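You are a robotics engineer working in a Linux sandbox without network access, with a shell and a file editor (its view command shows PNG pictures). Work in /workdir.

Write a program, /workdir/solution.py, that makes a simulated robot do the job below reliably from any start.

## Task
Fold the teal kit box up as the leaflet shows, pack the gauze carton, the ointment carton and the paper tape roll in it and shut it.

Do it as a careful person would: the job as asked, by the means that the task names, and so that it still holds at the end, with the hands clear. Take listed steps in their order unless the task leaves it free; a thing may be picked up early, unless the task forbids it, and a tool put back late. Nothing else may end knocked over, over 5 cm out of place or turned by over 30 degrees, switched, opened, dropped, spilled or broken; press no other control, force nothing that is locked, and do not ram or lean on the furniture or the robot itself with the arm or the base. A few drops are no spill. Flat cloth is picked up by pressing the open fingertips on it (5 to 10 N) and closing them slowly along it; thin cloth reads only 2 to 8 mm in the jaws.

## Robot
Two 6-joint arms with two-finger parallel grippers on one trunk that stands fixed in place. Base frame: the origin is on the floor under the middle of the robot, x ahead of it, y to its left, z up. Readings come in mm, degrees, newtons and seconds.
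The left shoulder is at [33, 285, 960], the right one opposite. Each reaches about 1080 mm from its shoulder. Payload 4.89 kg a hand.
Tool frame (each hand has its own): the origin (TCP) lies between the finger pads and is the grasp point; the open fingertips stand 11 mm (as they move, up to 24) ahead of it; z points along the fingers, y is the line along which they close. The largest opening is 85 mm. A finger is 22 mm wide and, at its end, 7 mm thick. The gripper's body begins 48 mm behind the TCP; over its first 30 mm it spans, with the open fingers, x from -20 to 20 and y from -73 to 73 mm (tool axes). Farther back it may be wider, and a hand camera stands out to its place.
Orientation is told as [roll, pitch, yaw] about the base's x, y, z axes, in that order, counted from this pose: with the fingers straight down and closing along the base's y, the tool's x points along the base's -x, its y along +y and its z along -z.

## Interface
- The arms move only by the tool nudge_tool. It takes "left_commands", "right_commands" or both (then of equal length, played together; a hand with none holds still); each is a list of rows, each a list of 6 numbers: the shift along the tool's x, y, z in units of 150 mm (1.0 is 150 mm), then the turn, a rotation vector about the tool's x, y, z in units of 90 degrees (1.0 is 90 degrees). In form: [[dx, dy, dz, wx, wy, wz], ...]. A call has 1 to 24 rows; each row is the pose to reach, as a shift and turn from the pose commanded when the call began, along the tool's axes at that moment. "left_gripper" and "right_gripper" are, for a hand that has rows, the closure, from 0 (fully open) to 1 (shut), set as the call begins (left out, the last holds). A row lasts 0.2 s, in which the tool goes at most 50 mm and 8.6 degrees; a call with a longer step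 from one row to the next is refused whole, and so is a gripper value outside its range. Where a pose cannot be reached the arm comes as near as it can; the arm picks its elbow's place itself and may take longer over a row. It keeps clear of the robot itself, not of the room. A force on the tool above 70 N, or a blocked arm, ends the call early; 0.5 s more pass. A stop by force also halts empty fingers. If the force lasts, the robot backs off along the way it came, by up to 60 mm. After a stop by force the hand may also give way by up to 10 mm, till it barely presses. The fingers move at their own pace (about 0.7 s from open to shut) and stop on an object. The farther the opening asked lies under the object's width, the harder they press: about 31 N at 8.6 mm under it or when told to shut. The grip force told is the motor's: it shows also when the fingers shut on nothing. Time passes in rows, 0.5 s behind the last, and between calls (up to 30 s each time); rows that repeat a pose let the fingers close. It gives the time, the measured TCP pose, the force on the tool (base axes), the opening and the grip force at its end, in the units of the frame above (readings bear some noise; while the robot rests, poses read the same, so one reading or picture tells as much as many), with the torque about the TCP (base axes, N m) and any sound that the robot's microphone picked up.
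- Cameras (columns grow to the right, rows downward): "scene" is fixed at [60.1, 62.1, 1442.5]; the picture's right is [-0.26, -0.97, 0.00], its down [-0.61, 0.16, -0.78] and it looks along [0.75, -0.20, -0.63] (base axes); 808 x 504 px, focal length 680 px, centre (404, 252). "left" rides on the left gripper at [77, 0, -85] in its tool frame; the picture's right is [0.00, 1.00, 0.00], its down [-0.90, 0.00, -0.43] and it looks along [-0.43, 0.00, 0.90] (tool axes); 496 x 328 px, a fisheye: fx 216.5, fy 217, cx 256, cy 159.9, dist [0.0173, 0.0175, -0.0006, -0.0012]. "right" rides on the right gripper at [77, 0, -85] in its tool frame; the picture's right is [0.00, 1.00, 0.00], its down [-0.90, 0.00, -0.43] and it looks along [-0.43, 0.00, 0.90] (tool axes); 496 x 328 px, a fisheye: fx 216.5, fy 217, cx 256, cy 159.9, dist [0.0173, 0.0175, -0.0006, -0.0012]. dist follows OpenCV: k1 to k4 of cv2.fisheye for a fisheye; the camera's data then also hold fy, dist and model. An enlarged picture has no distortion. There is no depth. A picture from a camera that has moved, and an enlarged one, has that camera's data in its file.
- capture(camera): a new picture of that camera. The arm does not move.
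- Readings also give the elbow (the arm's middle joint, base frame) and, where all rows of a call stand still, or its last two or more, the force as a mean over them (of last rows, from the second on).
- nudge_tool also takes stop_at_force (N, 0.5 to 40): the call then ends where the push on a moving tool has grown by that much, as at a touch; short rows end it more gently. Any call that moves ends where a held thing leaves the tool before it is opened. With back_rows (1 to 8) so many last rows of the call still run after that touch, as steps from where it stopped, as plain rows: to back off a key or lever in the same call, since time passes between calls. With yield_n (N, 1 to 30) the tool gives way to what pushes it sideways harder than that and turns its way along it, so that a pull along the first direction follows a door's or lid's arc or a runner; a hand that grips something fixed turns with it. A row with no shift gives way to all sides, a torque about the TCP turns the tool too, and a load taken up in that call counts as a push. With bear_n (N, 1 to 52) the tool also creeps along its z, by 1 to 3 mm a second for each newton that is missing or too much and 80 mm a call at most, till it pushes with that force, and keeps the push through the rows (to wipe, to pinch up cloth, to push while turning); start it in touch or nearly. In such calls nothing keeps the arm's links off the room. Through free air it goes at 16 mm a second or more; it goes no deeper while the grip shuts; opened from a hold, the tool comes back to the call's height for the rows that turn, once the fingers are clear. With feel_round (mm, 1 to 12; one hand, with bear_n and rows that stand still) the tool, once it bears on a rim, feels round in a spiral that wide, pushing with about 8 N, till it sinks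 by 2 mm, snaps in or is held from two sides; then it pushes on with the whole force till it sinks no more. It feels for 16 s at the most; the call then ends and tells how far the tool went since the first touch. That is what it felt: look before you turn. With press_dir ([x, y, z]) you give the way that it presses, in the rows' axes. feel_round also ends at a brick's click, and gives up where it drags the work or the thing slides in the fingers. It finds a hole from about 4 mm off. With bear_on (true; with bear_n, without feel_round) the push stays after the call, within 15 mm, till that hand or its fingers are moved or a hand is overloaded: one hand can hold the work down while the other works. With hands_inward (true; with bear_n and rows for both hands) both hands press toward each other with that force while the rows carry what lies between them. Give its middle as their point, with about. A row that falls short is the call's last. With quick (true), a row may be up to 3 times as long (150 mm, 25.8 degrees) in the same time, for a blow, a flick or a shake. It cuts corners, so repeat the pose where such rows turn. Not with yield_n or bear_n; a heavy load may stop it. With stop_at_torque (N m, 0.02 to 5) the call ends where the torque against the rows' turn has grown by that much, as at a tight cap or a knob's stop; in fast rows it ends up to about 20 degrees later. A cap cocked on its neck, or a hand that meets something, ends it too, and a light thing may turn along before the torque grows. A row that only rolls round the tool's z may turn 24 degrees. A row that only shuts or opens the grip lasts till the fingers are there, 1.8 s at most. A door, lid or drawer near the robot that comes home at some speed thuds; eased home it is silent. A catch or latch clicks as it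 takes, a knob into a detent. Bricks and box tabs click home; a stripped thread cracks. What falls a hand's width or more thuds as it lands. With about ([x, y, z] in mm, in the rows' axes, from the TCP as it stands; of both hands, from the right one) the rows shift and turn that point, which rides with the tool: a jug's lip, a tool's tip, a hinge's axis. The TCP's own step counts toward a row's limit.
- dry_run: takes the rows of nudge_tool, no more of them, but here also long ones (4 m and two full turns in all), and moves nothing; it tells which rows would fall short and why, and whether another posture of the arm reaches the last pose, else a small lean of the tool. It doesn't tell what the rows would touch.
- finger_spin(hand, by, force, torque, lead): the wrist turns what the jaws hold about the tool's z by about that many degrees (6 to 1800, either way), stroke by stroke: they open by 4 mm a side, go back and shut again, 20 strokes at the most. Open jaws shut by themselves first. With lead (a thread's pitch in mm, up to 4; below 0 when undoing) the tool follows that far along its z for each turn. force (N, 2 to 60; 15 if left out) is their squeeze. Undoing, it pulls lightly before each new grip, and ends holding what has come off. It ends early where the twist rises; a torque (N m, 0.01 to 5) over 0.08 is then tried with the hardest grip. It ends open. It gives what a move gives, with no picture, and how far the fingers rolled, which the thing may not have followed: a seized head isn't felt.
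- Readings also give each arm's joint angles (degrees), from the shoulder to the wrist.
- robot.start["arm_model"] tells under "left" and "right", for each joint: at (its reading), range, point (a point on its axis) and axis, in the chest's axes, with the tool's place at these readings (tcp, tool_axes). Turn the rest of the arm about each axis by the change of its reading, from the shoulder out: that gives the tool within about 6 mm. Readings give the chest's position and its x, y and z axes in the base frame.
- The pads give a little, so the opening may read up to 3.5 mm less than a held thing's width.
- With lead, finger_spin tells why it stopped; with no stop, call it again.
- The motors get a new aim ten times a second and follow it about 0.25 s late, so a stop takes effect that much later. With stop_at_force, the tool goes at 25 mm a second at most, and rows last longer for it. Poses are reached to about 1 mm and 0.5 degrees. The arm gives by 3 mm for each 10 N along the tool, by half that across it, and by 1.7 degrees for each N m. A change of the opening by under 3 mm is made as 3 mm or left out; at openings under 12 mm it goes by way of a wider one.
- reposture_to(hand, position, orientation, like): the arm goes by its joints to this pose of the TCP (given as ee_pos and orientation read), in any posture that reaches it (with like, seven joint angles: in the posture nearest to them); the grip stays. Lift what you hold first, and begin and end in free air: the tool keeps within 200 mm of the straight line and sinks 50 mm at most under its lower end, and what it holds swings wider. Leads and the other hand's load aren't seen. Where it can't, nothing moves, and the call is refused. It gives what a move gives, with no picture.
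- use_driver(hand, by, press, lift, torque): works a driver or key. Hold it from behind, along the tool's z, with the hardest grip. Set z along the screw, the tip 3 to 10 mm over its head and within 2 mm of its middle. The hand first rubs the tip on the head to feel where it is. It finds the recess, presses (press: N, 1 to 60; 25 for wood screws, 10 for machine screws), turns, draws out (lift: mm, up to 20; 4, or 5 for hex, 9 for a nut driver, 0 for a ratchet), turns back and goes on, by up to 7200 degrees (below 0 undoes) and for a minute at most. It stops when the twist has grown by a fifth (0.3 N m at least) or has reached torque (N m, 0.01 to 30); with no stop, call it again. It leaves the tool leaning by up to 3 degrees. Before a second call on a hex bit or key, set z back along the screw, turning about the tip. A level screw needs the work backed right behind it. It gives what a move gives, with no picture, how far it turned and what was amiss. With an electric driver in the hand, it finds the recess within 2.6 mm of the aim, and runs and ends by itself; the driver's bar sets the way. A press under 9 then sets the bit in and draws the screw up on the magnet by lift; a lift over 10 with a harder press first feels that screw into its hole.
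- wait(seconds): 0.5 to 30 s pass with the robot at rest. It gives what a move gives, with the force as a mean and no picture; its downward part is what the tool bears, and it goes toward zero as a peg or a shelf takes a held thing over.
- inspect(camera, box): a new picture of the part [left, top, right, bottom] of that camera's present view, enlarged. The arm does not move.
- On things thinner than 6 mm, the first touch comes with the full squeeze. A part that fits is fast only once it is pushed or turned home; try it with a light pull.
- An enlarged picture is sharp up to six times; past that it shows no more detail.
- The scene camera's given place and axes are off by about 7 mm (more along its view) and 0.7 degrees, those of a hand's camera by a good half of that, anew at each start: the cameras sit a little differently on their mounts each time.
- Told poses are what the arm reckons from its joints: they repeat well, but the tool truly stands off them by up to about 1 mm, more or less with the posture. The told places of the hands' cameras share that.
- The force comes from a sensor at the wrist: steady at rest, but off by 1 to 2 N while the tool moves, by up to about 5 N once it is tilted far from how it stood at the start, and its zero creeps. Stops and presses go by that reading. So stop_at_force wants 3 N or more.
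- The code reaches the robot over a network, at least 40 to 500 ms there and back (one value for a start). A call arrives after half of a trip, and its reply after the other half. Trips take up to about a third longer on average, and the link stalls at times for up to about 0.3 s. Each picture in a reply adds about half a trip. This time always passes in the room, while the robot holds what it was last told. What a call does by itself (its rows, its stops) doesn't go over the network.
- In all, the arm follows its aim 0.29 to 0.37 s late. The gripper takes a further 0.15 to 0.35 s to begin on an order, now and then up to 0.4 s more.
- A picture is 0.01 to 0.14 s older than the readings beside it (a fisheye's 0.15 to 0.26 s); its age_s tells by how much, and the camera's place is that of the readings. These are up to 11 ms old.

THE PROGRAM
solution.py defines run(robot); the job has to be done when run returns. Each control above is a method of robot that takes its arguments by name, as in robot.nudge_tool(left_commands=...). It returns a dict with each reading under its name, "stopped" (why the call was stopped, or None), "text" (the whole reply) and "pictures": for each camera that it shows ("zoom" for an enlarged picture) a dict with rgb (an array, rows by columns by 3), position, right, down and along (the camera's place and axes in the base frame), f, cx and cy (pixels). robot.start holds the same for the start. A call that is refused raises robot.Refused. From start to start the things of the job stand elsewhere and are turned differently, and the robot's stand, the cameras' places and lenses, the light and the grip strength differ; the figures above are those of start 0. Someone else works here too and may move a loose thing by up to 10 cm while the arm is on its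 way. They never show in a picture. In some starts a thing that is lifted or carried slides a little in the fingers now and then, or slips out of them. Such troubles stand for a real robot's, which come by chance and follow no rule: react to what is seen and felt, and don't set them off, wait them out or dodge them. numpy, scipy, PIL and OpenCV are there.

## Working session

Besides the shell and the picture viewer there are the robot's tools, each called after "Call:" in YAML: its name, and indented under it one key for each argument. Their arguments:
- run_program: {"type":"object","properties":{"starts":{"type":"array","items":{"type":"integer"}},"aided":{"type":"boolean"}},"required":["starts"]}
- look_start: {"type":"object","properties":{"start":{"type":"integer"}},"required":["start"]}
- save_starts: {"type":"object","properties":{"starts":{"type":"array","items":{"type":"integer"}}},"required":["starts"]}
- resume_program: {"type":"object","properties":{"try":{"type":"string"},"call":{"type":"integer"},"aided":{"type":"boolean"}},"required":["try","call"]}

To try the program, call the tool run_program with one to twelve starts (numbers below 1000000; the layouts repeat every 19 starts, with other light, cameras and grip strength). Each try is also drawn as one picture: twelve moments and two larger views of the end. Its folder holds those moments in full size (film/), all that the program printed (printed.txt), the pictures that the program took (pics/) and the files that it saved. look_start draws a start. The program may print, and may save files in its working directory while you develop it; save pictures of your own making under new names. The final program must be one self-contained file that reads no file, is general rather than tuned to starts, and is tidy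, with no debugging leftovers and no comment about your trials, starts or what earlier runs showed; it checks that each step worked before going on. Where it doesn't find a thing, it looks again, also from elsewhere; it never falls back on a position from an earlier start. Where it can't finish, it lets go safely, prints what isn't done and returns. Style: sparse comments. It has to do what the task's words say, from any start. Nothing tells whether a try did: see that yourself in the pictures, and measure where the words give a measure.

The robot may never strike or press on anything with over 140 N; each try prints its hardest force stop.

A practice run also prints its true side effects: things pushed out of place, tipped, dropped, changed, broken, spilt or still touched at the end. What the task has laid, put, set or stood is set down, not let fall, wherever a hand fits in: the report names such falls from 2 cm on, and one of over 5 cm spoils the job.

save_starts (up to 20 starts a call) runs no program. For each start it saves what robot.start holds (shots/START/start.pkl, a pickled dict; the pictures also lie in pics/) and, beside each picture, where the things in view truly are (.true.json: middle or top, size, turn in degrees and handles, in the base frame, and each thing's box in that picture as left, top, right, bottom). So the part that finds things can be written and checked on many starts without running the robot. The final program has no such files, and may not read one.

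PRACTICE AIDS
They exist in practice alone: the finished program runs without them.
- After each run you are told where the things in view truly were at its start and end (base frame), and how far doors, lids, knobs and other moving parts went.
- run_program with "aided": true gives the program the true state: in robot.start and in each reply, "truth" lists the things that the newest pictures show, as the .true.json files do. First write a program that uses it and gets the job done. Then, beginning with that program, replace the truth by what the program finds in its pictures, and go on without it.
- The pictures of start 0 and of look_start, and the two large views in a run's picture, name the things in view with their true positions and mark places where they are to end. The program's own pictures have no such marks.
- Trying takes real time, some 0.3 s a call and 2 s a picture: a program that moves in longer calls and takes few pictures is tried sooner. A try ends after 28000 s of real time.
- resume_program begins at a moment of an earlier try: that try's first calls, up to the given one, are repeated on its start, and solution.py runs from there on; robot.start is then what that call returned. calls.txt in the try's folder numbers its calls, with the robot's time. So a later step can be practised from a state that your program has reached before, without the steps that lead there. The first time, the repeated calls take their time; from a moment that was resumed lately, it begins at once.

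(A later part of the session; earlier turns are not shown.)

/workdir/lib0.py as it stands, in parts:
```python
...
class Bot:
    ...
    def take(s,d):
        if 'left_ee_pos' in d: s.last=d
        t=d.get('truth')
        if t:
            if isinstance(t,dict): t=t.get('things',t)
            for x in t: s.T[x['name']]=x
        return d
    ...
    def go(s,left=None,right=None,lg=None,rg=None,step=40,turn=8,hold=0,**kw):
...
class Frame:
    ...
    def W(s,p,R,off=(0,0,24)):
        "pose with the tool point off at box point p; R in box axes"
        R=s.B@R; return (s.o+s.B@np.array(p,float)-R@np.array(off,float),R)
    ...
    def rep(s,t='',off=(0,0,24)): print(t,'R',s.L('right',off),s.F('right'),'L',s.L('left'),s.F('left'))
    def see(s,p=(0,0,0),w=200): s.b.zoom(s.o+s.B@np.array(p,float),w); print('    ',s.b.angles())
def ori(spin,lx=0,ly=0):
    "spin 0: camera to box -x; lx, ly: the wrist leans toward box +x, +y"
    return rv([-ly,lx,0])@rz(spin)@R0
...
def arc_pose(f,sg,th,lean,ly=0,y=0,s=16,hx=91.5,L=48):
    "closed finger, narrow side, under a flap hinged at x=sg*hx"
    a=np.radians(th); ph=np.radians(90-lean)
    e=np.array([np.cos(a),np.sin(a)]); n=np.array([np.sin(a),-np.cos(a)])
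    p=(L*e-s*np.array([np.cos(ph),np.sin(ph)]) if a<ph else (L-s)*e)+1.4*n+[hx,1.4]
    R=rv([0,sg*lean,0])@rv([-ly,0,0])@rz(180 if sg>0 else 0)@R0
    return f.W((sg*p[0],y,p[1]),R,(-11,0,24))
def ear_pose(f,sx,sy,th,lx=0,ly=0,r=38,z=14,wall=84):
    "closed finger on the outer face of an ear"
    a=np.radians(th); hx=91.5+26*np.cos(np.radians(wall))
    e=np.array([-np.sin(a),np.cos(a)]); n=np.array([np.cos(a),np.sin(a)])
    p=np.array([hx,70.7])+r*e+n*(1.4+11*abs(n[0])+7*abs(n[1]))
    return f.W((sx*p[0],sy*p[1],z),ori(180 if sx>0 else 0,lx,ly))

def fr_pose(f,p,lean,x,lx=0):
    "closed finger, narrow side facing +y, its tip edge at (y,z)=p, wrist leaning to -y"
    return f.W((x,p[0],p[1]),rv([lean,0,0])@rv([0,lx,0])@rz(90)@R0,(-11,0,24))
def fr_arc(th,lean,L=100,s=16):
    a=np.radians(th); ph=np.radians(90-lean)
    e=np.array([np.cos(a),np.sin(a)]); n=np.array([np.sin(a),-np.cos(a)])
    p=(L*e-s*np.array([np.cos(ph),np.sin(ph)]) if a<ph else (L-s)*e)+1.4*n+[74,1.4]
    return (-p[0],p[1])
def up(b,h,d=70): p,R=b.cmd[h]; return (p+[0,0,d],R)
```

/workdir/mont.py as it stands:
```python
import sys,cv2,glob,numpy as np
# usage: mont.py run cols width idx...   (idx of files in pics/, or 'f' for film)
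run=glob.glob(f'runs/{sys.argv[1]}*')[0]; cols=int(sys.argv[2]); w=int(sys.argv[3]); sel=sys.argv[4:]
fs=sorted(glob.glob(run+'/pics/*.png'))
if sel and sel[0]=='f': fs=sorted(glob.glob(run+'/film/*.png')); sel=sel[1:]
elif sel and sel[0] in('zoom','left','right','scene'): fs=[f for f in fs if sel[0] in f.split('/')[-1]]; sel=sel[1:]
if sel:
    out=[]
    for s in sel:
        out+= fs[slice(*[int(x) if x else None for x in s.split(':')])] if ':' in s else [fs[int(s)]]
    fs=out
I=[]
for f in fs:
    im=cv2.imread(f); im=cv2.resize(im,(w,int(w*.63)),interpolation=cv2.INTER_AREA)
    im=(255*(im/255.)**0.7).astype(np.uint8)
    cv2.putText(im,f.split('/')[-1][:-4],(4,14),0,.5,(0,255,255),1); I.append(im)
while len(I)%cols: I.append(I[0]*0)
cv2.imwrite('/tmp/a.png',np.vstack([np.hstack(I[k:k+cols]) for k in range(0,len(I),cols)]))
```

View /tmp/a.png

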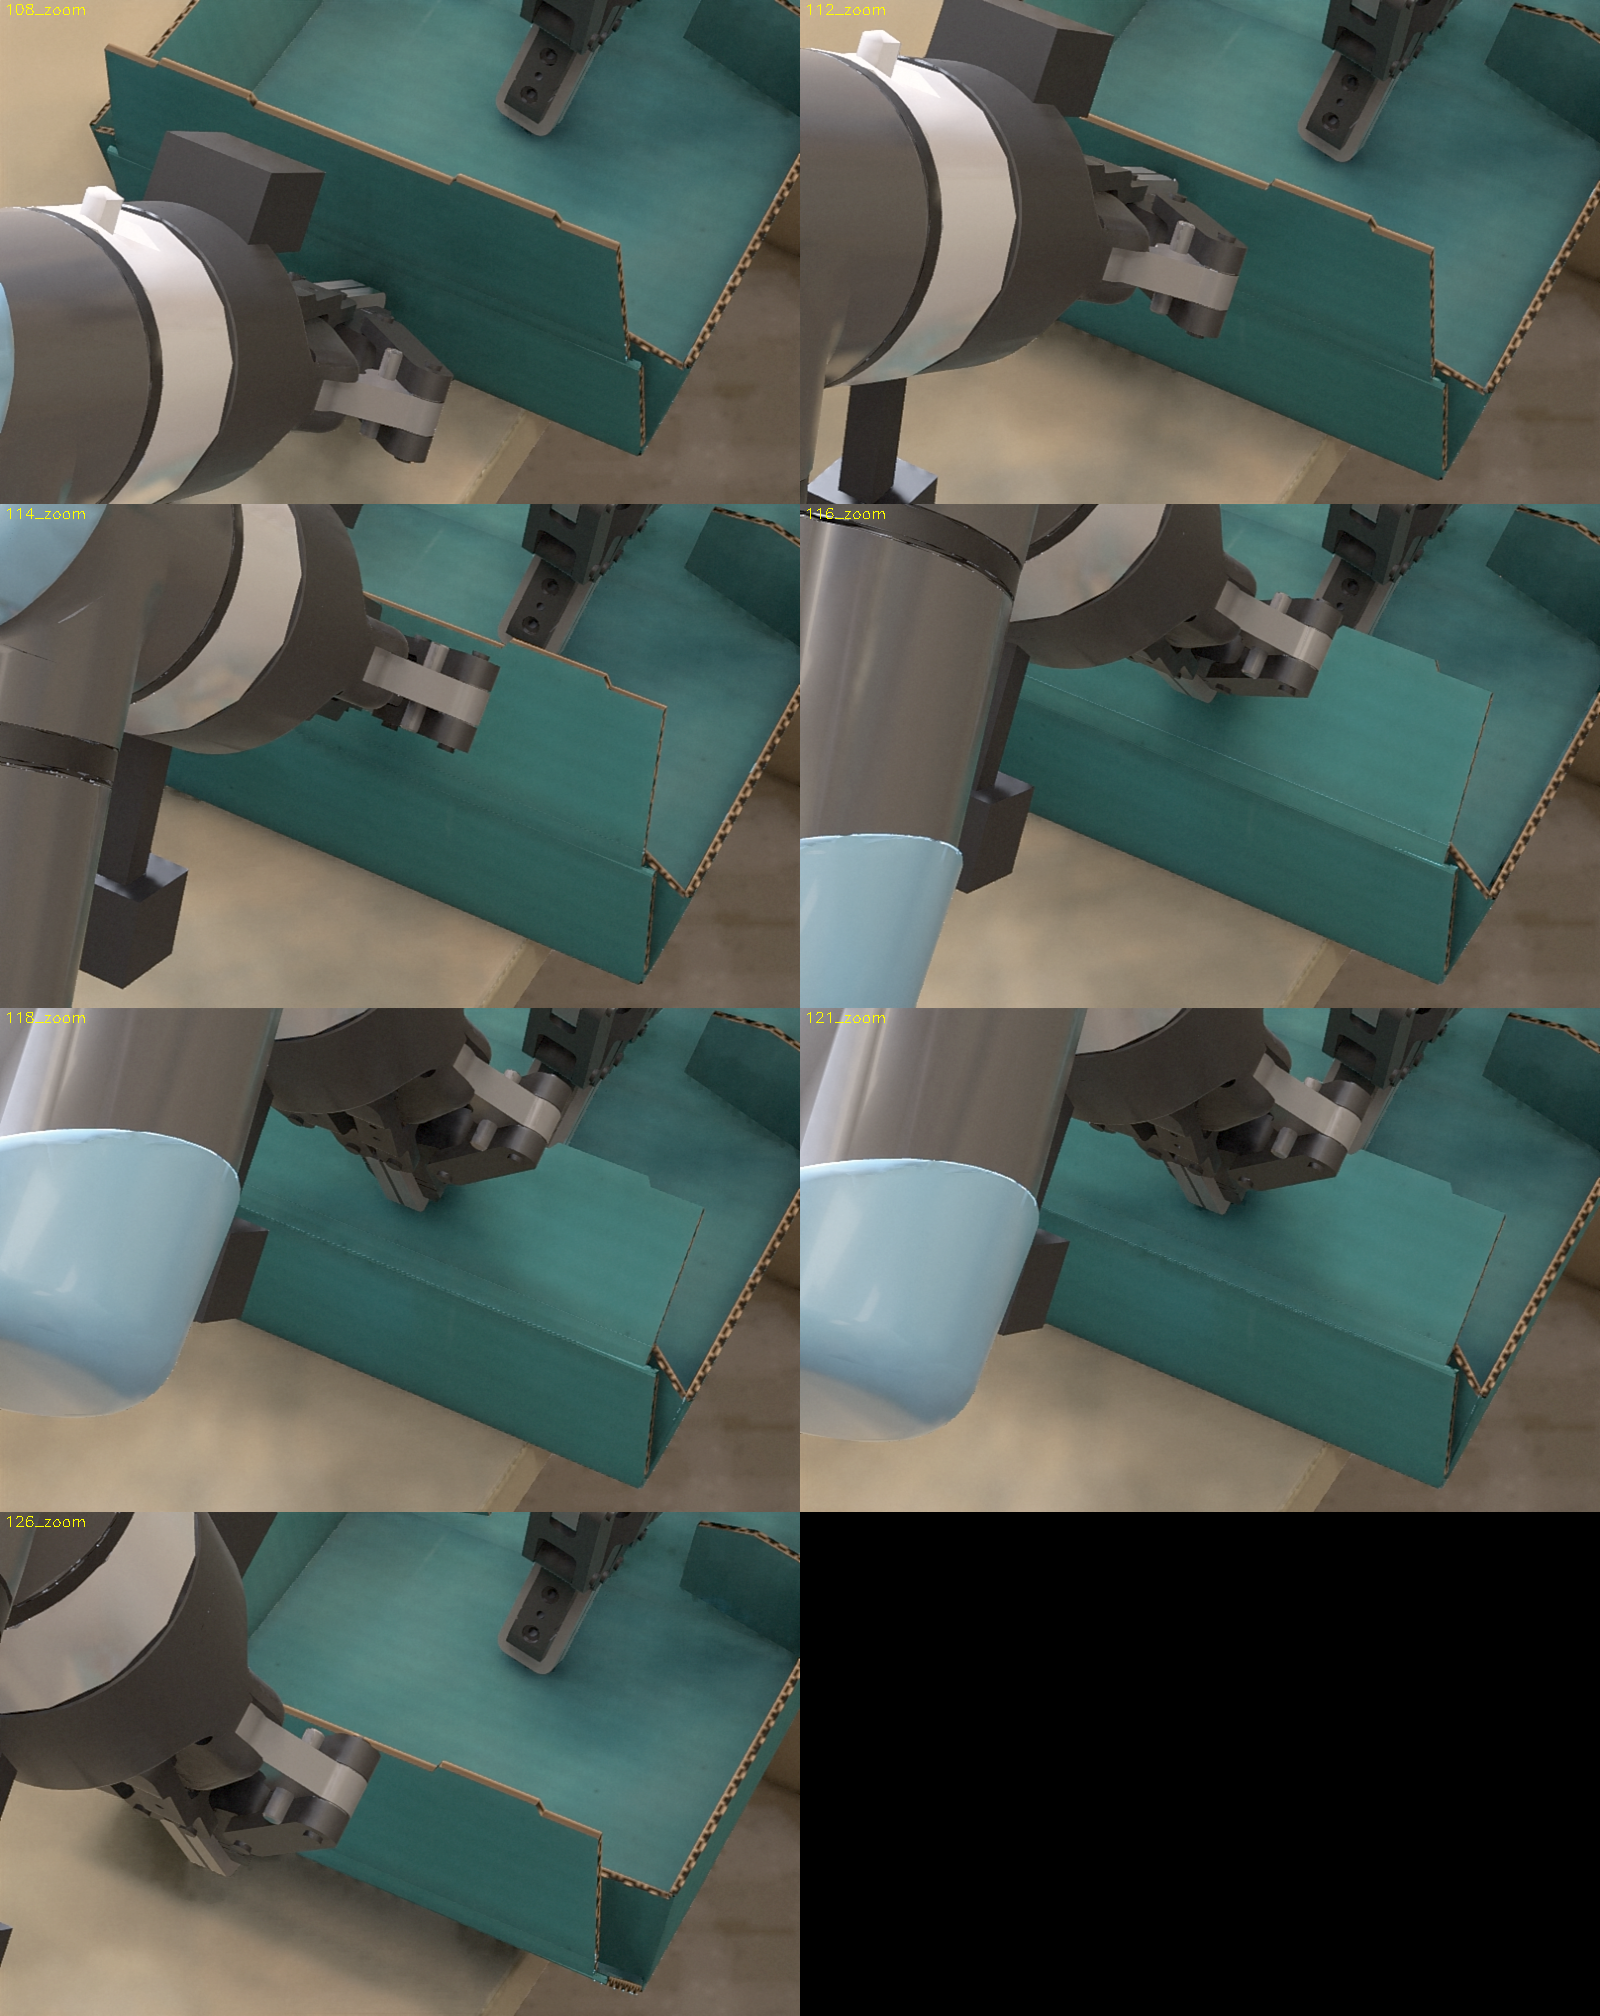

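```bash
cd /workdir; for r in 013 014 015 016; do echo "== $r"; sed -n '/^def run/,$p' runs/${r}_start0/solution.py; cat runs/${r}_start0/printed.txt | cut -c1-170 | head -40; done; tail -5 runs/014_start0/calls.txt | cut -c1-200
```

```text
== 013
def run(robot):
    b=Bot(robot); f=Frame(b,(707,-50),-130)
    b.cmd['left']=b.pose('left')
    def S(t): f.rep(t,off); f.see((60,0,0),120)
    off=(-11,0,24)
    def P(th,r=36): 
        lean=float(np.interp(th,[60,120,180],[45,30,20]))
        a=np.radians(th); return f.W((91.5+r*np.cos(a)+1.4*np.sin(a),0,1.4+r*np.sin(a)-1.4*np.cos(a)),ori(180,lean),off)
    cur=30
    for th,w in ((90,0),(90,10),(110,0),(130,0),(150,0),(170,0),(170,10),(185,0)):
        b.go(right=[P(t) for t in np.linspace(cur,th,10)],hold=2); S(th)
        if w: b.take(robot.wait(seconds=w)); S('held')
        cur=th*0.4
        b.go(right=[P(t) for t in np.linspace(th,cur,10)],hold=2); S('back')
    b.take(robot.wait(seconds=30)); S('later')
90 R [93.4 -0.2 37.8] [ 6.6 -0.3 -1.9] L [-30.8 -10.7   7.7] [ 1.7 -4.5 26. ]
     rs=88 box [707.0, -50.0, 741.0] -130.0 t0
back R [121.   -0.3  22. ] [ 3.2 -0.6  0.2] L [-30.8 -10.7   7.7] [ 1.7 -3.8 26. ]
     rs=46 box [707.0, -50.0, 741.0] -130.0 t0
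90 R [93.   0.1 37.9] [ 6.  -0.7 -1.3] L [-30.9 -10.6   7.7] [ 1.5 -3.6 25.8]
     rs=89 box [707.0, -50.0, 741.0] -130.0 t0
held R [92.8  0.2 38.1] [ 5.6 -0.4 -1. ] L [-31.1 -10.3   7.7] [ 1.3 -3.1 25.6]
     rs=89 box [707.0, -49.0, 741.0] -130.0 t0
back R [120.8   0.1  21.8] [ 3.6 -0.7  0.5] L [-31.1 -10.3   7.6] [ 1.  -3.1 25.7]
     rs=51 box [707.0, -49.0, 741.0] -130.0 t0
110 R [80.7  0.  36.7] [ 6.4 -0.6 -0.6] L [-31.2 -10.2   7.7] [ 1.1 -2.9 25.6]
     rs=108 box [707.0, -49.0, 741.0] -130.0 t0
back R [117.6   0.6  25.7] [ 3.1 -0.7  0.7] L [-31.2 -10.2   7.6] [ 0.5 -2.8 25.5]
     rs=57 box [707.0, -49.0, 741.0] -130.0 t0
130 R [69.3  0.2 31.3] [ 6.  -0.3  1. ] L [-31.3 -10.1   7.6] [ 0.5 -2.6 25.6]
     rs=128 box [707.0, -49.0, 741.0] -130.0 t0
back R [113.8  -0.2  29.3] [ 3.2 -0.7  0.3] L [-31.3 -10.2   7.6] [ 0.9 -2.8 25.5]
     rs=67 box [707.0, -49.0, 741.0] -130.0 t0
150 R [62.7  0.1 24.9] [10.6 -2.2  8.5] L [-31.4 -10.    7.7] [ 0.2 -1.9 24.9]
     rbe=-17 rfe=-17 rs=143 box [708.0, -49.0, 741.0] -130.0 t0
back R [109.6  -0.   32.2] [ 3.6 -0.7  0.5] L [-31.3 -10.1   7.6] [ 0.5 -2.5 25.3]
     rbe=-5 rfe=-5 rs=76 box [708.0, -49.0, 741.0] -130.0 t0
170 R [58.2  0.2 17.9] [14.6 -1.5 16.5] L [-31.9 -10.3   7.7] [-1.3 -1.7 24.3]
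     rbe=-60 rfe=-60 rs=156 box [708.0, -49.0, 741.0] -130.0 t0
back R [105.5   0.1  34.8] [ 3.2 -0.6  0.3] L [-32.  -10.3   7.7] [-0.7 -2.3 25. ]
     rbe=-32 rfe=-32 rs=85 box [708.0, -49.0, 741.0] -130.0 t0
170 R [57.6  0.1 16. ] [10.8 -1.4 14.6] L [-32.  -10.2   7.8] [-1.4 -1.2 24.3]
     rbe=-70 rfe=-70 rs=158 box [708.0, -49.0, 741.0] -130.0 t0
held R [57.1  0.3 16. ] [ 9.9 -0.6 14.2] L [-32.3 -10.2   7.8] [-2.  -1.2 24. ]
     rbe=-71 rfe=-71 rs=158 box [708.0, -49.0, 741.0] -130.0 t0
back R [105.3  -0.   35. ] [ 3.1 -0.8  0.2] L [-32.2 -10.2   7.7] [-1.4 -1.9 25. ]
     rbe=-40 rfe=-40 rs=95 box [708.0, -49.0, 741.0] -130.0 t0
185 R [56.8  0.3 14.9] [14.  -4.1 32.5] L [-32.3 -10.2   7.8] [-2.4  0.2 23.1]
     rbe=-77 rfe=-77 rs=160 box [708.0, -49.0, 741.0] -130.0 t0
back R [101.6  -0.2  36.1] [ 3.1 -0.8  0.4] L [-32.3 -10.1   7.7] [-1.5 -1.8 24.8]
     rbe=-42 rfe=-42 rs=95 box [708.0, -49.0, 741.0] -130.0 t0
later R [101.5  -0.3  36.1] [ 3.  -0.9  0.4] L [-32.2 -10.    7.7] [-1.2 -1.1 24.9]
     rbe=-42 rfe=-42 rs=95 box [708.0, -49.0, 741.0] -130.0 t0
== 014
def run(robot):
    b=Bot(robot); f=Frame(b,(728,-20),-131)
    goal=Frame(b,(f.o+f.B@[102,-10,0])[:2],-134.4)
    TO=(0,0,11)
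    R=ori(270)
    b.go(left=f.W((-60,-170,170),ori(0,-10,-15)),right=f.W((0,30,100),R,TO),lg=1,rg=0)
    for k in range(2):
        b.go(right=f.W((0,30,8),R,TO))
        b.go(right=f.W((0,30,0),R,TO),hold=1); f.rep('press',TO)
        b.go(right=goal.W((0,30,0),R,TO),step=8); goal.rep('drag',TO)
        b.go(right=goal.W((0,30,15),R,TO)); goal.see()
        f=boxf(b); print(goal.B.T@(f.o-goal.o))
    def saw(a,pre):
        Q=rv([0,a,0]); return f.W(np.array([56,0,0])+Q@[-14,20,2.8]-[0,0,pre],Q@R,TO)
    b.go(right=saw(0,-8),left=f.W((-175,-20,70),arc_pose(f,-1,40,35,-15)[1]@np.eye(3) if 0 else ori(0,-30,-15)))
    b.go(right=saw(0,3),hold=1); f.rep('clamp',TO)
    p=arc_pose(f,-1,38,35,-15,-20)
    b.go(right=saw(13,3),left=(p[0]+f.B@[-30,0,5],p[1]),turn=3); f.rep('tilt',TO); f.see()
    b.go(left=p,step=8); f.rep('under',TO); f.see()
    b.go(right=saw(-2,8),turn=3,hold=1); f.rep('flat',TO); f.see()
    b.go(left=[arc_pose(f,-1,t,35 if t<90 else 35-(t-90)/4,-15,-20) for t in range(45,141,5)]); f.rep('arc',TO); f.see()
    b.take(robot.wait(seconds=15))
    b.go(left=[arc_pose(f,-1,t,35 if t<90 else 35-(t-90)/4,-15,-20) for t in range(130,59,-10)]); f.rep('back',TO); f.see()
press R [-0.1 29.7  3.4] [ 1.6 -1.   6.8] L [ -60.2 -170.1  170.7] [ 0.3 -0.5 -0.8]
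drag R [-1.5 29.6  2.9] [-2.7 -0.3  5.6] L [-152.5 -169.4  170.6] [ 0.5 -0.4 -0.9]
      box [669.0, -78.0, 742.0] -131.0 t0
[-19.69397367   2.35973383   0.        ]
press R [-0.1 29.2  3.1] [ 1.8 -1.3  8. ] L [-142.5 -163.4  170.7] [ 0.4 -0.5 -0.9]
drag R [-1.4 30.1  3.3] [-1.8 -0.5  5. ] L [-152.4 -169.2  170.6] [ 0.1 -0.4 -0.8]
      box [658.0, -88.0, 742.0] -132.0 t0
[-4.85295013  1.49716776  0.        ]
clamp R [41.8 19.8  3.3] [ 1.8 -1.1  8.1] L [-174.6  -20.3   70.4] [-0.1 -0.6 -1.3]
tilt R [43.4 19.6  6.6] [ 2.1 -0.9  8.7] L [-159.8  -19.9   15.5] [-0.4 -0.2 -1.4]
      box [657.0, -89.0, 754.0] -132.0 t12
under R [43.4 19.6  6.6] [ 2.1 -0.8  8.6] L [-129.7  -20.1   10.6] [-0.6 -0.3 -1.6]
      box [657.0, -89.0, 754.0] -132.0 t12
flat R [40.1 20.   2.1] [-1.3  0.1 15.8] L [-130.2  -20.2    9.9] [-3.  -0.4 -1.6]
     ls=34 box [657.0, -89.0, 742.0] -132.0 t1
arc R [41.2 20.   1.8] [ 0.7  0.3 15.5] L [-78.3 -19.6  21.5] [-3.5 -1.9  2. ]
     ls=134 box [656.0, -90.0, 741.0] -132.0 t0
back R [41.4 20.   1.8] [ 1.4  0.2 16.4] L [-117.4  -20.3   22.3] [-0.  -0.1 -1.7]
     ls=80 box [656.0, -90.0, 741.0] -132.0 t0
== 015
def run(robot):
    b=Bot(robot); f=Frame(b,(656,-90),-132)
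    TO=(0,0,11)
    def up(h,d=70): p,R=b.cmd[h]; return (p+[0,0,d],R)
    b.go(left=up('left',80),right=up('right',80))
    RL=ori(0,-20,-15)
    b.go(left=f.W((0,0,90),RL),right=f.W((190,10,90),ori(180,45)),rg=1)
    b.go(left=f.W((0,0,12),RL),right=f.W((175,10,-20),ori(180,45)))
    b.go(left=f.W((0,0,-2),RL),right=arc_pose(f,1,-5,45,0,10),step=10); f.rep('hold'); f.see()
    ln=lambda t: 45 if t<70 else 45-(t-70)/4
    b.go(right=[arc_pose(f,1,t,ln(t),0,10) for t in range(0,141,5)]); f.rep('arc'); f.see()
    b.take(robot.wait(seconds=15))
    b.go(right=[arc_pose(f,1,t,ln(t),0,10) for t in range(130,59,-10)]); f.rep('back'); f.see()
    f=boxf(b)
    b.go(right=up('right',70),left=up('left',20))
    RL=ori(0,-10,-30)
    b.go(left=f.W((0,-30,20),RL)); b.go(left=f.W((0,-30,2),RL))
    for sx in (1,-1):
        P=lambda t,**k: ear_pose(f,sx,1,t,12,12,**k) if sx>0 else f.W(f.B.T@(ear_pose(f,sx,1,t,**k)[0]-f.o)-[0,0,24],ori(180,0,15))
        b.go(right=P(-15,z=80)); b.go(right=P(-15))
        b.go(right=[P(t) for t in range(0,91,10)]); f.rep('90'); f.see()
        b.go(right=[P(t) for t in range(100,166,8)]); f.rep('165'); f.see()
        b.go(right=[P(t) for t in range(150,59,-10)]); f.rep('back'); f.see()
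        b.go(right=up('right',70))
  stopped: stopped in row 2 (right hand): the held thing left the tool; the comma
hold R [135.5   9.7 -22.2] [ 4.  -0.6  0.7] L [0.  0.3 6.8] [ 1.9 -5.6 16.4]
     ls=80 box [656.0, -90.0, 741.0] -132.0 t0
arc R [78.5  9.4 20.5] [5.6 0.5 3.9] L [-0.8  0.7  6.8] [-0.2 -2.8 15.5]
     ls=80 rs=134 box [658.0, -90.0, 741.0] -132.0 t0
back R [116.3   9.6  21.2] [ 3.4 -0.7  0.5] L [-1.   0.8  6.8] [-0.4 -2.7 15.7]
     ls=80 rbe=-1 rfe=-1 rs=80 box [658.0, -90.0, 741.0] -132.0 t0
90 R [55.9 79.  14.9] [1.1 0.7 0.2] L [ -0.3 -29.8   5.9] [ 0.1 -1.   6.3]
     ls=80 rbe=98 rfe=-1 rs=84 box [657.0, -90.0, 741.0] -132.0 t0
165 R [70.3 37.8 14.8] [-0.1  0.2  0. ] L [ -0.3 -29.8   5.8] [-0.1 -1.   6.3]
     ls=80 rbe=163 rfe=-1 rs=75 box [657.0, -90.0, 741.0] -132.0 t0
back R [ 68.  100.   14.5] [ 0.6 -0.5  0. ] L [ -0.3 -29.8   5.8] [-0.1 -1.2  6.4]
     ls=80 rbe=85 rfe=-1 rs=75 box [657.0, -90.0, 741.0] -132.0 t0
90 R [-56.1  79.5  14.6] [-0.8  0.9 -0.2] L [ -0.3 -29.8   5.8] [ 0.1 -1.6  6.7]
     lbe=95 ls=85 rbe=85 rfe=-1 rs=75 box [657.0, -90.0, 741.0] -132.0 t0
165 R [-70.4  38.2  14.6] [ 1.  -0.1  0. ] L [ -0.3 -29.8   5.9] [ 0.1 -0.7  6.4]
     lbe=163 ls=74 rbe=85 rfe=-1 rs=75 box [657.0, -90.0, 741.0] -132.0 t0
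back R [-67.9 101.2  14.6] [-0.3 -0.8  0.2] L [ -0.3 -29.8   5.8] [ 0.1 -1.4  6.6]
     lbe=84 ls=74 rbe=85 rfe=-1 rs=75 box [657.0, -90.0, 741.0] -132.0 t0
== 016
def run(robot):
    b=Bot(robot); f=Frame(b,(657,-90),-132)
    RR=ori(180,15,25)
    b.go(left=up(b,'left',80))
    b.go(left=f.W((20,-110,90),ori(180,0,-15)),right=f.W((0,30,90),RR))
    b.go(right=f.W((0,30,15),RR)); b.go(right=f.W((0,30,-1),RR)); f.rep('hold')
    for sx in (1,-1):
        P=lambda t,**k: f.W(f.B.T@(ear_pose(f,sx,-1,t,wall=78,**k)[0]-f.o)-[0,0,24],ori(180,0,-12))
        b.go(left=P(-15,z=80)); b.go(left=P(-15))
        b.go(left=[P(t) for t in range(0,149,8)]); f.rep('144'); f.see()
        b.go(left=[P(t) for t in range(130,49,-10)]); f.rep('back'); f.see()
        b.go(left=up(b,'left',70))
    b.go(left=fr_pose(f,(-200,70),45,72))
    b.go(left=fr_pose(f,(-200,-16),45,72))
    b.go(left=fr_pose(f,fr_arc(-3,45),45,72),step=10); f.rep('under'); f.see((0,-60,20),130)
    b.go(left=[fr_pose(f,fr_arc(t,45),45,72) for t in range(0,46,5)]); f.rep('45'); f.see((0,-60,20),130)
    b.go(left=[fr_pose(f,fr_arc(t,45,L=100-(t-45)*1),45,72-(t-45)*1.6) for t in range(45,91,5)]); f.rep('90'); f.see((0,-60,20),130)
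hold R [ 0.6 29.5  6.5] [ 3.8 -3.9 16.9] L [  20.6 -110.9   86.9] [-0.3 -0.1 -0.2]
144 R [ 0.3 29.8  6.5] [ 3.4 -3.6 17. ] L [ 63.2 -49.4  11. ] [-0.3 -1.3  0. ]
     lbe=84 ls=74 rbe=85 rfe=146 rs=78 box [658.0, -90.0, 741.0] -132.0 t0
back R [ 0.3 29.9  6.5] [ 2.7 -3.5 16.9] L [  77.5 -106.    10.4] [0.1 0.2 0. ]
     lbe=84 ls=74 rbe=85 rfe=76 rs=77 box [658.0, -90.0, 741.0] -132.0 t0
144 R [-0.2 30.2  6.3] [ 2.2 -2.9 16.8] L [-62.5 -49.3  10.4] [ 0.4 -0.7  0.7]
     lbe=84 lfe=145 ls=78 rbe=85 rfe=76 rs=77 box [658.0, -90.0, 741.0] -132.0 t0
back R [-0.2 30.2  6.3] [ 2.3 -2.8 17. ] L [ -76.  -106.9   10.4] [ 0.6 -0.   0. ]
     lbe=84 lfe=75 ls=77 rbe=85 rfe=76 rs=77 box [658.0, -90.0, 741.0] -132.0 t0
under R [-0.3 30.3  6.4] [ 1.2 -2.1 16.2] L [  74.1 -172.6  -24.8] [ 6.2 -7.2  7.5]
     lbe=84 lfe=75 ls=77 rbe=85 rfe=76 rs=77 box [658.0, -90.0, 741.0] -132.0 t0
45 R [-0.4 30.4  6.3] [ 1.5 -2.3 16.8] L [  72.7 -142.9   48.9] [-1.2 -2.7 -2. ]
     fw=36 iw=7 lbe=84 lfe=75 ls=77 rbe=85 rfe=76 rs=77 wt=9 box [658.0, -90.0, 741.0] -132.0 t0
90 R [-0.9 31.3  6.3] [ 0.4 -0.3 16.2] L [  0.9 -84.6  28.8] [ 1.7 -4.5 -0.2]
     fw=84 iw=1 lbe=84 lfe=88 ls=74 rbe=85 rfe=88 rs=74 wt=1 box [659.0, -90.0, 741.0] -132.0 t0
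20 30.1 s nudge_tool
21 30.2 s inspect
22 45.9 s wait
23 48.3 s nudge_tool
24 48.4 s inspect
```

```bash
cd /workdir; for r in 009 010 011 012; do echo "== $r"; grep -c . runs/${r}_start0/printed.txt; done; cat runs/010_start0/printed.txt | cut -c1-140 | head -60; ls runs/002_start3/pics
```

```text
== 009
9
== 010
17
== 011
23
== 012
28
down R [143.6   0.2   0.9] [ 0.  -0.8  3.5] L [-39.5 -30.1   7.8] [ 5.4 -5.3 28.5]
in R [138.7   0.2   0.5] [ 7.6 -0.1  5.2] L [-39.5 -30.1   7.8] [ 5.3 -5.  28. ]
10 R [137.2   0.5   5.9] [ 7.   1.8 -1.1] L [-40.8 -29.8   7.7] [ 2.2 -3.9 27.6]
     rs=6 box [730.0, -19.0, 741.0] -131.0 t0
20 R [134.3   0.4  13.1] [ 7.   1.1 -1.4] L [-41.8 -29.6   7.6] [ 0.3 -3.3 27.5]
     rs=14 box [731.0, -19.0, 741.0] -131.0 t0
30 R [128.1   0.3  21.4] [0.4 0.3 0. ] L [-41.9 -29.5   7.6] [ 0.4 -3.1 27.6]
      box [731.0, -19.0, 741.0] -131.0 t0
40 R [124.2   0.4  26.9] [0.1 0.1 0.2] L [-41.9 -29.5   7.6] [ 0.3 -3.1 27.3]
      box [731.0, -19.0, 741.0] -131.0 t0
50 R [119.   -0.1  32.4] [ 0.1 -0.3  0.3] L [-41.9 -29.4   7.7] [ 0.3 -2.9 27.5]
      box [731.0, -19.0, 741.0] -131.0 t0
60 R [112.8   0.   36.3] [ 0.3 -0.1  0.1] L [-42.  -29.4   7.7] [ 0.4 -2.9 27.4]
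      box [731.0, -19.0, 741.0] -131.0 t0
rel R [121.7  -0.3  51.2] [-0.2 -0.3  0.1] L [-42.  -29.4   7.7] [ 0.2 -2.4 26.9]
      box [731.0, -19.0, 741.0] -131.0 t0
      box [731.0, -19.0, 741.0] -131.0 t0
000_left.json
000_left.png
000_right.json
000_right.png
000_scene.json
000_scene.png
001_zoom.json
001_zoom.png
002_zoom.json
002_zoom.png
003_zoom.json
003_zoom.png
004_zoom.json
004_zoom.png
005_zoom.json
005_zoom.png
006_zoom.json
006_zoom.png
007_zoom.json
007_zoom.png
008_zoom.json
008_zoom.png
009_zoom.json
009_zoom.png
010_zoom.json
010_zoom.png
```

```bash
cd /workdir; cat > exp/e4.py <<'EOF'
def run(robot):
    b=Bot(robot); f=Frame(b,(656,-90),-132)
    TO=(0,0,11)
    A=lambda t: arc_pose(f,-1,t,35 if t<90 else max(20,35-(t-90)/4),-15,-20)
    for top,w in ((142,(30,)),(142,(30,30)),(158,(10,))):
        b.go(left=[A(t) for t in np.linspace(70,top,12)],hold=1); f.see()
        for s in w: b.take(robot.wait(seconds=s))
        f.rep('held',TO); f.see()
        b.go(left=[A(t) for t in np.linspace(top,65,10)]); f.see()
    b.go(left=up(b,'left',80),right=up(b,'right',80))
    RL=ori(0,-20,-15)
    b.go(left=f.W((0,0,90),RL),right=f.W((190,10,90),ori(180,45)),rg=1)
    b.go(left=f.W((0,0,12),RL),right=f.W((175,10,-20),ori(180,45)))
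    b.go(left=f.W((0,0,-2),RL),right=arc_pose(f,1,-5,45,0,10),step=10); f.rep('hold')
    ln=lambda t: 45 if t<70 else 45-(t-70)/4
    b.go(right=[arc_pose(f,1,t,ln(t),0,10) for t in range(0,161,5)]); f.rep('arc'); f.see()
    b.take(robot.wait(seconds=20)); f.see()
    b.go(right=[arc_pose(f,1,t,ln(t),0,10) for t in range(150,59,-10)]); f.rep('back'); f.see()
EOF
cat lib0.py exp/e4.py > solution.py
```

```text
(no output)
```

Call:
resume_program:
  try: "014_start0"
  call: 24
  aided: true

```text
start 0: the program ran to its end; ended at 212 s after 32 calls; force stops 0; side effects: w kit is still touched; picture: runs/018_start0/film.png
truly, at the start (base frame, mm): teal kit box middle [728.0, -20.0, 741.0], turned -131.0 degrees; gauze carton middle [924.0, -357.0, 751.0], turned -38.0 degrees; teal kit box inside top [730.0, -21.0, 743.0], turned -131.0 degrees; ointment carton middle [1105.0, -297.0, 750.0], turned 153.0 degrees; paper tape roll middle [734.0, 243.0, 749.0], turned -72.0 degrees; teal kit box inner wall middle [613.0, 79.0, 741.0], turned to 0.0 degrees (shut 90.0, open 0.0); teal kit box left front ear middle [728.0, 132.0, 741.0], turned to -0.0 degrees (shut 90.0, open 0.0); teal kit box wall top middle [633.0, 62.0, 741.0], turned to -0.0 degrees (shut 90.0, open 0.0); teal kit box front wall middle [654.0, 44.0, 741.0], turned to -0.0 degrees (shut 90.0, open 0.0); teal kit box right back ear middle [727.0, -172.0, 741.0], turned to 0.0 degrees (shut 90.0, open 0.0); teal kit box right lid wing middle [807.0, -227.0, 741.0], turned to 0.0 degrees (shut 90.0, open 0.0); teal kit box left side middle [804.0, 67.0, 741.0], turned to 0.0 degrees (shut 90.0, open 0.0); teal kit box right side middle [653.0, -108.0, 741.0], turned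 to 0.0 degrees (shut 90.0, open 0.0); teal kit box right front ear middle [577.0, -43.0, 741.0], turned to -0.0 degrees (shut 90.0, open 0.0); teal kit box back wall middle [803.0, -84.0, 741.0], turned to -0.0 degrees (shut 90.0, open 0.0); teal kit box lid middle [873.0, -145.0, 741.0], turned to 0.0 degrees (shut 90.0, open 0.0)
truly, at the end (base frame, mm): teal kit box middle [658.0, -90.0, 741.0], turned -132.0 degrees; gauze carton middle [924.0, -357.0, 751.0], turned -38.0 degrees; teal kit box inside top [659.0, -91.0, 743.0], turned -132.0 degrees; ointment carton middle [1105.0, -297.0, 750.0], turned 153.0 degrees; teal kit box right side middle [597.0, -158.0, 766.0], turned to 90.5 degrees (shut 90.0, open 0.0); teal kit box left side middle [719.0, -21.0, 766.0], turned to 87.4 degrees (shut 90.0, open 0.0); teal kit box right back ear middle [660.0, -230.0, 766.0], turned to -25.7 degrees (shut 90.0, open 0.0); teal kit box front wall middle [584.0, -25.0, 741.0], turned to 0.0 degrees (shut 90.0, open 0.0); teal kit box back wall middle [731.0, -156.0, 741.0], turned to 0.0 degrees (shut 90.0, open 0.0); teal kit box right front ear middle [516.0, -103.0, 766.0], turned to -25.7 degrees (shut 90.0, open 0.0); teal kit box wall top middle [564.0, -6.0, 742.0], turned to -0.0 degrees (shut 90.0, open 0.0); teal kit box left front ear middle [650.0, 50.0, 765.0], turned to -13.1 degrees (shut 90.0, open 0.0); teal kit box left back ear middle [796.0, -81.0, 765.0], turned to -13.2 degrees (shut 90.0, open 0.0); teal kit box inner wall middle [544.0, 12.0, 742.0], turned to -0.0 degrees (shut 90.0, open 0.0); teal kit box right lid wing middle [732.0, -298.0, 742.0], turned to 0.0 degrees (shut 90.0, open 0.0); teal kit box lid middle [800.0, -218.0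, 742.0], turned to -0.0 degrees (shut 90.0, open 0.0)
truly, parts that move: teal kit box inner wall turns from 90 (shut) to 0 (open) degrees: 0 at the start, 0 to 0 on the way, -0 at the end; teal kit box left front ear turns from 90 (shut) to 0 (open) degrees: -0 at the start, -27.9 to -0 on the way, -13.1 at the end; teal kit box wall top turns from 90 (shut) to 0 (open) degrees: -0 at the start, -0 to -0 on the way, -0 at the end; teal kit box front wall turns from 90 (shut) to 0 (open) degrees: -0 at the start, -0 to -0 on the way, 0 at the end; teal kit box right back ear turns from 90 (shut) to 0 (open) degrees: 0 at the start, -48 to 0 on the way, -25.7 at the end; teal kit box right lid wing turns from 90 (shut) to 0 (open) degrees: 0 at the start, 0 to 0 on the way, 0 at the end; teal kit box left side turns from 90 (shut) to 0 (open) degrees: 0 at the start, 0 to 146.6 on the way, 87.4 at the end; teal kit box right side turns from 90 (shut) to 0 (open) degrees: 0 at the start, 0 to 151.5 on the way, 90.5 at the end
     lbe=-4 lfe=-4 ls=137 box [656.0, -90.0, 741.0] -132.0 t0
held R [38.6 20.3  1.9] [ 2.1  0.3 16.1] L [-78.9 -20.   20.7] [-4.4 -0.8  2.9]
     lbe=-5 lfe=-5 ls=137 box [656.0, -91.0, 741.0] -132.0 t0
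     lbe=-1 lfe=-1 ls=82 box [656.0, -91.0, 741.0] -132.0 t0
     lbe=-3 lfe=-3 ls=136 box [656.0, -91.0, 741.0] -132.0 t0
held R [38.3 20.4  1.8] [ 2.9  0.4 15.6] L [-79.2 -20.3  21.2] [-4.  -0.6  3. ]
     lbe=-4 lfe=-4 ls=136 box [656.0, -91.0, 741.0] -132.0 t0
     lbe=-1 lfe=-1 ls=82 box [656.0, -91.0, 741.0] -132.0 t0
     lbe=-18 lfe=-18 ls=143 box [656.0, -91.0, 741.0] -132.0 t0
held R [38.4 20.4  1.8] [ 2.9  0.6 15.2] L [-75.4 -19.6  16.6] [-6.9 -1.9  8.8]
     lbe=-28 lfe=-28 ls=147 box [656.0, -91.0, 741.0] -132.0 t0
     lbe=-13 lfe=-13 ls=87 box [656.0, -91.0, 741.0] -132.0 t0
  stopped: stopped in row 2 (right hand): the held thing left the tool; the comma
hold R [135.8  10.3 -22.9] [ 3.6 -0.6  0.3] L [0.2 0.8 6.9] [ 2.1 -5.4 16.4]
arc R [74.5 10.3 16.2] [14.2 -2.4 15.4] L [-1.4  1.3  6.8] [-1.9 -1.6 15.5]
     lbe=-13 lfe=-13 ls=87 rbe=-28 rfe=-28 rs=147 box [657.0, -90.0, 741.0] -132.0 t0
     lbe=-13 lfe=-13 ls=87 rbe=-48 rfe=-48 rs=152 box [658.0, -90.0, 741.0] -132.0 t0
back R [116.6   9.7  21.1] [ 3.4 -0.7  0.5] L [-1.7  1.4  6.8] [-1.9 -2.5 16.1]
     lbe=-13 lfe=-13 ls=87 rbe=-26 rfe=-26 rs=90 box [658.0, -90.0, 741.0] -132.0 t0
```

```bash
cd /workdir; cat > exp/e5.py <<'EOF'
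def run(robot):
    b=Bot(robot); f=Frame(b,(658,-90),-132)
    b.go(right=up(b,'right',70),left=up(b,'left',20))
    RL=ori(0,-10,-30)
    b.go(left=f.W((0,-30,20),RL)); b.go(left=f.W((0,-30,2),RL))
    for sx in (1,-1):
        P=lambda t,**k: f.W(f.B.T@(ear_pose(f,sx,1,t,wall=89,**k)[0]-f.o)-[0,0,24],ori(180,0,15))
        b.go(right=P(-50,z=80)); b.go(right=P(-50))
        b.go(right=[P(t) for t in range(-40,151,10)]); f.see()
        b.go(right=[P(t) for t in range(140,49,-15)]); f.see()
        b.go(right=up(b,'right',70))
    RR=ori(180,15,25)
    b.go(left=up(b,'left',80))
    b.go(left=f.W((20,-110,90),ori(180,0,-15)),right=f.W((0,30,90),RR))
    b.go(right=f.W((0,30,15),RR)); b.go(right=f.W((0,30,-1),RR)); f.rep('hold')
    for sx in (1,-1):
        P=lambda t,**k: f.W(f.B.T@(ear_pose(f,sx,-1,t,wall=89,**k)[0]-f.o)-[0,0,24],ori(180,0,-12))
        b.go(left=P(-50,z=80)); b.go(left=P(-50))
        b.go(left=[P(t) for t in range(-40,141,10)]); f.see()
        b.go(left=[P(t) for t in range(130,49,-15)]); f.see()
        b.go(left=up(b,'left',70))
    b.go(left=fr_pose(f,(-200,70),45,80))
    b.go(left=fr_pose(f,(-200,-16),45,80))
    b.go(left=fr_pose(f,fr_arc(-3,45),45,80),step=10); f.rep('under')
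    b.go(left=[fr_pose(f,fr_arc(t,45),45,80) for t in range(0,46,5)]); f.rep('45')
    b.go(left=[fr_pose(f,fr_arc(t,45,L=100-(t-45)*1),45,80-(t-45)*1.77) for t in range(45,91,5)]); f.rep('90'); f.see((0,-60,20),130)
    def S(t): f.rep(t); f.see((0,-60,30),130)
    def P(be,r=36):
        a=np.radians(be); e=np.array([np.sin(a),np.cos(a)]); n=np.array([-np.cos(a),np.sin(a)])
        h=np.array([-74,49.4])+7*np.array([np.sin(min(a,1.57)),np.cos(min(a,1.57))])
        return fr_pose(f,h+r*e+1.4*n,float(np.interp(be,[0,90],[45,20])),0)
    b.go(left=P(0),step=10); S('up')
    c=0
    for be in (30,60,90):
        b.go(left=[P(t) for t in np.linspace(c,be,7)]); S(be); c=be
EOF
cat lib0.py exp/e5.py > solution.py; tail -1 runs/018_start0/calls.txt
```

```text
56 212.1 s inspect
```

Call:
resume_program:
  try: "018_start0"
  call: 56
  aided: true

```text
start 0: the program ran to its end; ended at 296 s after 50 calls; force stops 0; side effects: w kit is still touched; w kit inner is still touched; picture: runs/019_start0/film.png
truly, at the start (base frame, mm): teal kit box middle [728.0, -20.0, 741.0], turned -131.0 degrees; gauze carton middle [924.0, -357.0, 751.0], turned -38.0 degrees; teal kit box inside top [730.0, -21.0, 743.0], turned -131.0 degrees; ointment carton middle [1105.0, -297.0, 750.0], turned 153.0 degrees; paper tape roll middle [734.0, 243.0, 749.0], turned -72.0 degrees; teal kit box inner wall middle [613.0, 79.0, 741.0], turned to 0.0 degrees (shut 90.0, open 0.0); teal kit box left front ear middle [728.0, 132.0, 741.0], turned to -0.0 degrees (shut 90.0, open 0.0); teal kit box wall top middle [633.0, 62.0, 741.0], turned to -0.0 degrees (shut 90.0, open 0.0); teal kit box front wall middle [654.0, 44.0, 741.0], turned to -0.0 degrees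 (shut 90.0, open 0.0); teal kit box right back ear middle [727.0, -172.0, 741.0], turned to 0.0 degrees (shut 90.0, open 0.0); teal kit box right lid wing middle [807.0, -227.0, 741.0], turned to 0.0 degrees (shut 90.0, open 0.0); teal kit box left side middle [804.0, 67.0, 741.0], turned to 0.0 degrees (shut 90.0, open 0.0); teal kit box right side middle [653.0, -108.0, 741.0], turned to 0.0 degrees (shut 90.0, open 0.0); teal kit box right front ear middle [577.0, -43.0, 741.0], turned to -0.0 degrees (shut 90.0, open 0.0); teal kit box back wall middle [803.0, -84.0, 741.0], turned to -0.0 degrees (shut 90.0, open 0.0); teal kit box lid middle [873.0, -145.0, 741.0], turned to 0.0 degrees (shut 90.0, open 0.0)
truly, at the end (base frame, mm): teal kit box middle [661.0, -91.0, 741.0], turned -134.0 degrees; gauze carton middle [924.0, -357.0, 751.0], turned -38.0 degrees; teal kit box inside top [663.0, -92.0, 743.0], turned -134.0 degrees; ointment carton middle [1105.0, -297.0, 750.0], turned 153.0 degrees; teal kit box inner wall middle [635.0, -66.0, 797.0], turned to 2.2 degrees (shut 90.0, open 0.0); teal kit box wall top middle [616.0, -48.0, 790.0], turned to 63.0 degrees (shut 90.0, open 0.0); teal kit box front wall middle [611.0, -43.0, 765.0], turned to 100.0 degrees (shut 90.0, open 0.0); teal kit box back wall middle [733.0, -158.0, 741.0], turned to 0.0 degrees (shut 90.0, open 0.0); teal kit box right back ear middle [667.0, -196.0, 772.0], turned to 76.5 degrees (shut 90.0, open 0.0); teal kit box left back ear middle [767.0, -91.0, 772.0], turned to 76.4 degrees (shut 90.0, open 0.0); teal kit box right front ear middle [572.0, -116.0, 770.0], turned to 141.3 degrees (shut 90.0, open 0.0); teal kit box left front ear middle [680.0, 0.0, 770.0],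 turned to 136.0 degrees (shut 90.0, open 0.0); teal kit box right side middle [594.0, -162.0, 765.0], turned to 74.7 degrees (shut 90.0, open 0.0); teal kit box left side middle [729.0, -20.0, 765.0], turned to 74.1 degrees (shut 90.0, open 0.0); teal kit box lid middle [800.0, -222.0, 742.0], turned to -0.0 degrees (shut 90.0, open 0.0); teal kit box right lid wing middle [730.0, -301.0, 742.0], turned to 0.0 degrees (shut 90.0, open 0.0)
truly, parts that move: teal kit box inner wall turns from 90 (shut) to 0 (open) degrees: 0 at the start, 0 to 10.8 on the way, 2.2 at the end; teal kit box left front ear turns from 90 (shut) to 0 (open) degrees: -0 at the start, -27.9 to 136.3 on the way, 136 at the end; teal kit box wall top turns from 90 (shut) to 0 (open) degrees: -0 at the start, -0 to 63 on the way, 63 at the end; teal kit box front wall turns from 90 (shut) to 0 (open) degrees: -0 at the start, -0 to 100 on the way, 100 at the end; teal kit box right back ear turns from 90 (shut) to 0 (open) degrees: 0 at the start, -48 to 147.4 on the way, 76.5 at the end; teal kit box right lid wing turns from 90 (shut) to 0 (open) degrees: 0 at the start, 0 to 0 on the way, 0 at the end; teal kit box left side turns from 90 (shut) to 0 (open) degrees: 0 at the start, 0 to 146.6 on the way, 74.1 at the end; teal kit box right side turns from 90 (shut) to 0 (open) degrees: 0 at the start, 0 to 151.5 on the way, 74.7 at the end
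  off left 9.7 0.6 []
  off left 8.2 0.7 []
     lbe=-13 lfe=-13 ls=87 rbe=147 rfe=-26 rs=88 box [657.0, -91.0, 741.0] -132.0 t0
     lbe=-13 lfe=-13 ls=87 rbe=77 rfe=-26 rs=86 box [657.0, -91.0, 741.0] -132.0 t0
     lbe=149 lfe=-13 ls=85 rbe=77 rfe=-26 rs=86 box [657.0, -91.0, 741.0] -132.0 t0
     lbe=76 lfe=-13 ls=83 rbe=77 rfe=-26 rs=86 box [657.0, -91.0, 741.0] -132.0 t0
  off left 8.7 0.7 []
  off left 7.5 1.0 []
hold R [-0.2 29.8  6.3] [ 5.3 -4.4 18.7] L [  21.8 -110.8   82.9] [-0.3 -0.3  0.2]
  off left 7.2 0.9 []
  off left 7.4 0.9 []
  off left 7.8 0.9 []
     lbe=76 lfe=-13 ls=83 rbe=77 rfe=137 rs=90 box [657.0, -90.0, 741.0] -132.0 t0
  off left 7.3 0.8 []
     lbe=76 lfe=-13 ls=83 rbe=77 rfe=70 rs=87 box [657.0, -90.0, 741.0] -132.0 t0
  off left 7.1 0.9 []
  off left 8.3 0.9 []
  off left 8.1 0.9 []
  off left 8.3 0.9 []
     lbe=76 lfe=136 ls=87 rbe=77 rfe=70 rs=87 box [657.0, -90.0, 741.0] -132.0 t0
  off left 8.1 0.9 []
     lbe=76 lfe=71 ls=84 rbe=77 rfe=70 rs=87 box [657.0, -90.0, 741.0] -132.0 t0
  off left 8.4 0.9 []
  off left 6.2 0.9 []
  off left 6.7 0.9 []
  off left 6.3 0.8 []
under R [-0.6 30.6  6.3] [ 1.5 -2.6 18.1] L [  81.5 -172.3  -30.4] [ 4.5 -1.2  2.6]
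  off left 7.6 0.9 []
45 R [-1.  30.7  6.3] [ 2.1 -2.2 18.3] L [  81.1 -144.1   44.5] [-0.5 -3.3 -1.3]
  off left 8.8 1.1 []
90 R [-2.1 32.7  6.6] [-1.6  2.8 17. ] L [  1.6 -85.1  23.8] [ 1.7 -5.3 -0.3]
     fw=81 iw=1 lbe=76 lfe=87 ls=76 rbe=76 rfe=87 rs=77 wt=1 box [662.0, -91.0, 741.0] -133.0 t0
  off left 8.1 0.9 []
up R [-1.9 32.7  6.6] [-1.2  2.5 17.2] L [  1.1 -83.4  76.3] [ 0.  -1.8 -1.2]
     fw=86 iw=2 lbe=76 lfe=88 ls=76 rbe=76 rfe=88 rs=77 wt=3 box [662.0, -91.0, 741.0] -133.0 t0
  off left 7.1 0.9 []
30 R [-1.9 32.7  6.6] [-1.1  2.6 16.8] L [  1.3 -63.5  73.7] [ 1.2 -4.9  2.2]
     fw=94 iw=10 lbe=76 lfe=108 ls=76 rbe=76 rfe=110 rs=77 wt=13 box [661.0, -91.0, 741.0] -133.0 t0
60 R [-1.9 32.6  6.6] [-1.2  3.  16.9] L [  1.8 -48.5  61.9] [ 0.9 -4.9  7.6]
     fw=96 iw=11 lbe=76 lfe=115 ls=75 rbe=76 rfe=120 rs=77 wt=46 box [661.0, -91.0, 741.0] -134.0 t0
90 R [-1.8 32.6  6.7] [-2.1  3.9 15.3] L [  1.8 -42.4  56.6] [  3.8 -11.5  37.3]
     fw=100 iw=2 lbe=76 lfe=136 ls=74 rbe=76 rfe=142 rs=75 wt=63 box [661.0, -91.0, 741.0] -134.0 t0
```

```bash
cd /workdir; tail -1 runs/019_start0/calls.txt; python3 mont.py 019 2 700 zoom -4:
```

```text
106 296.3 s inspect
```

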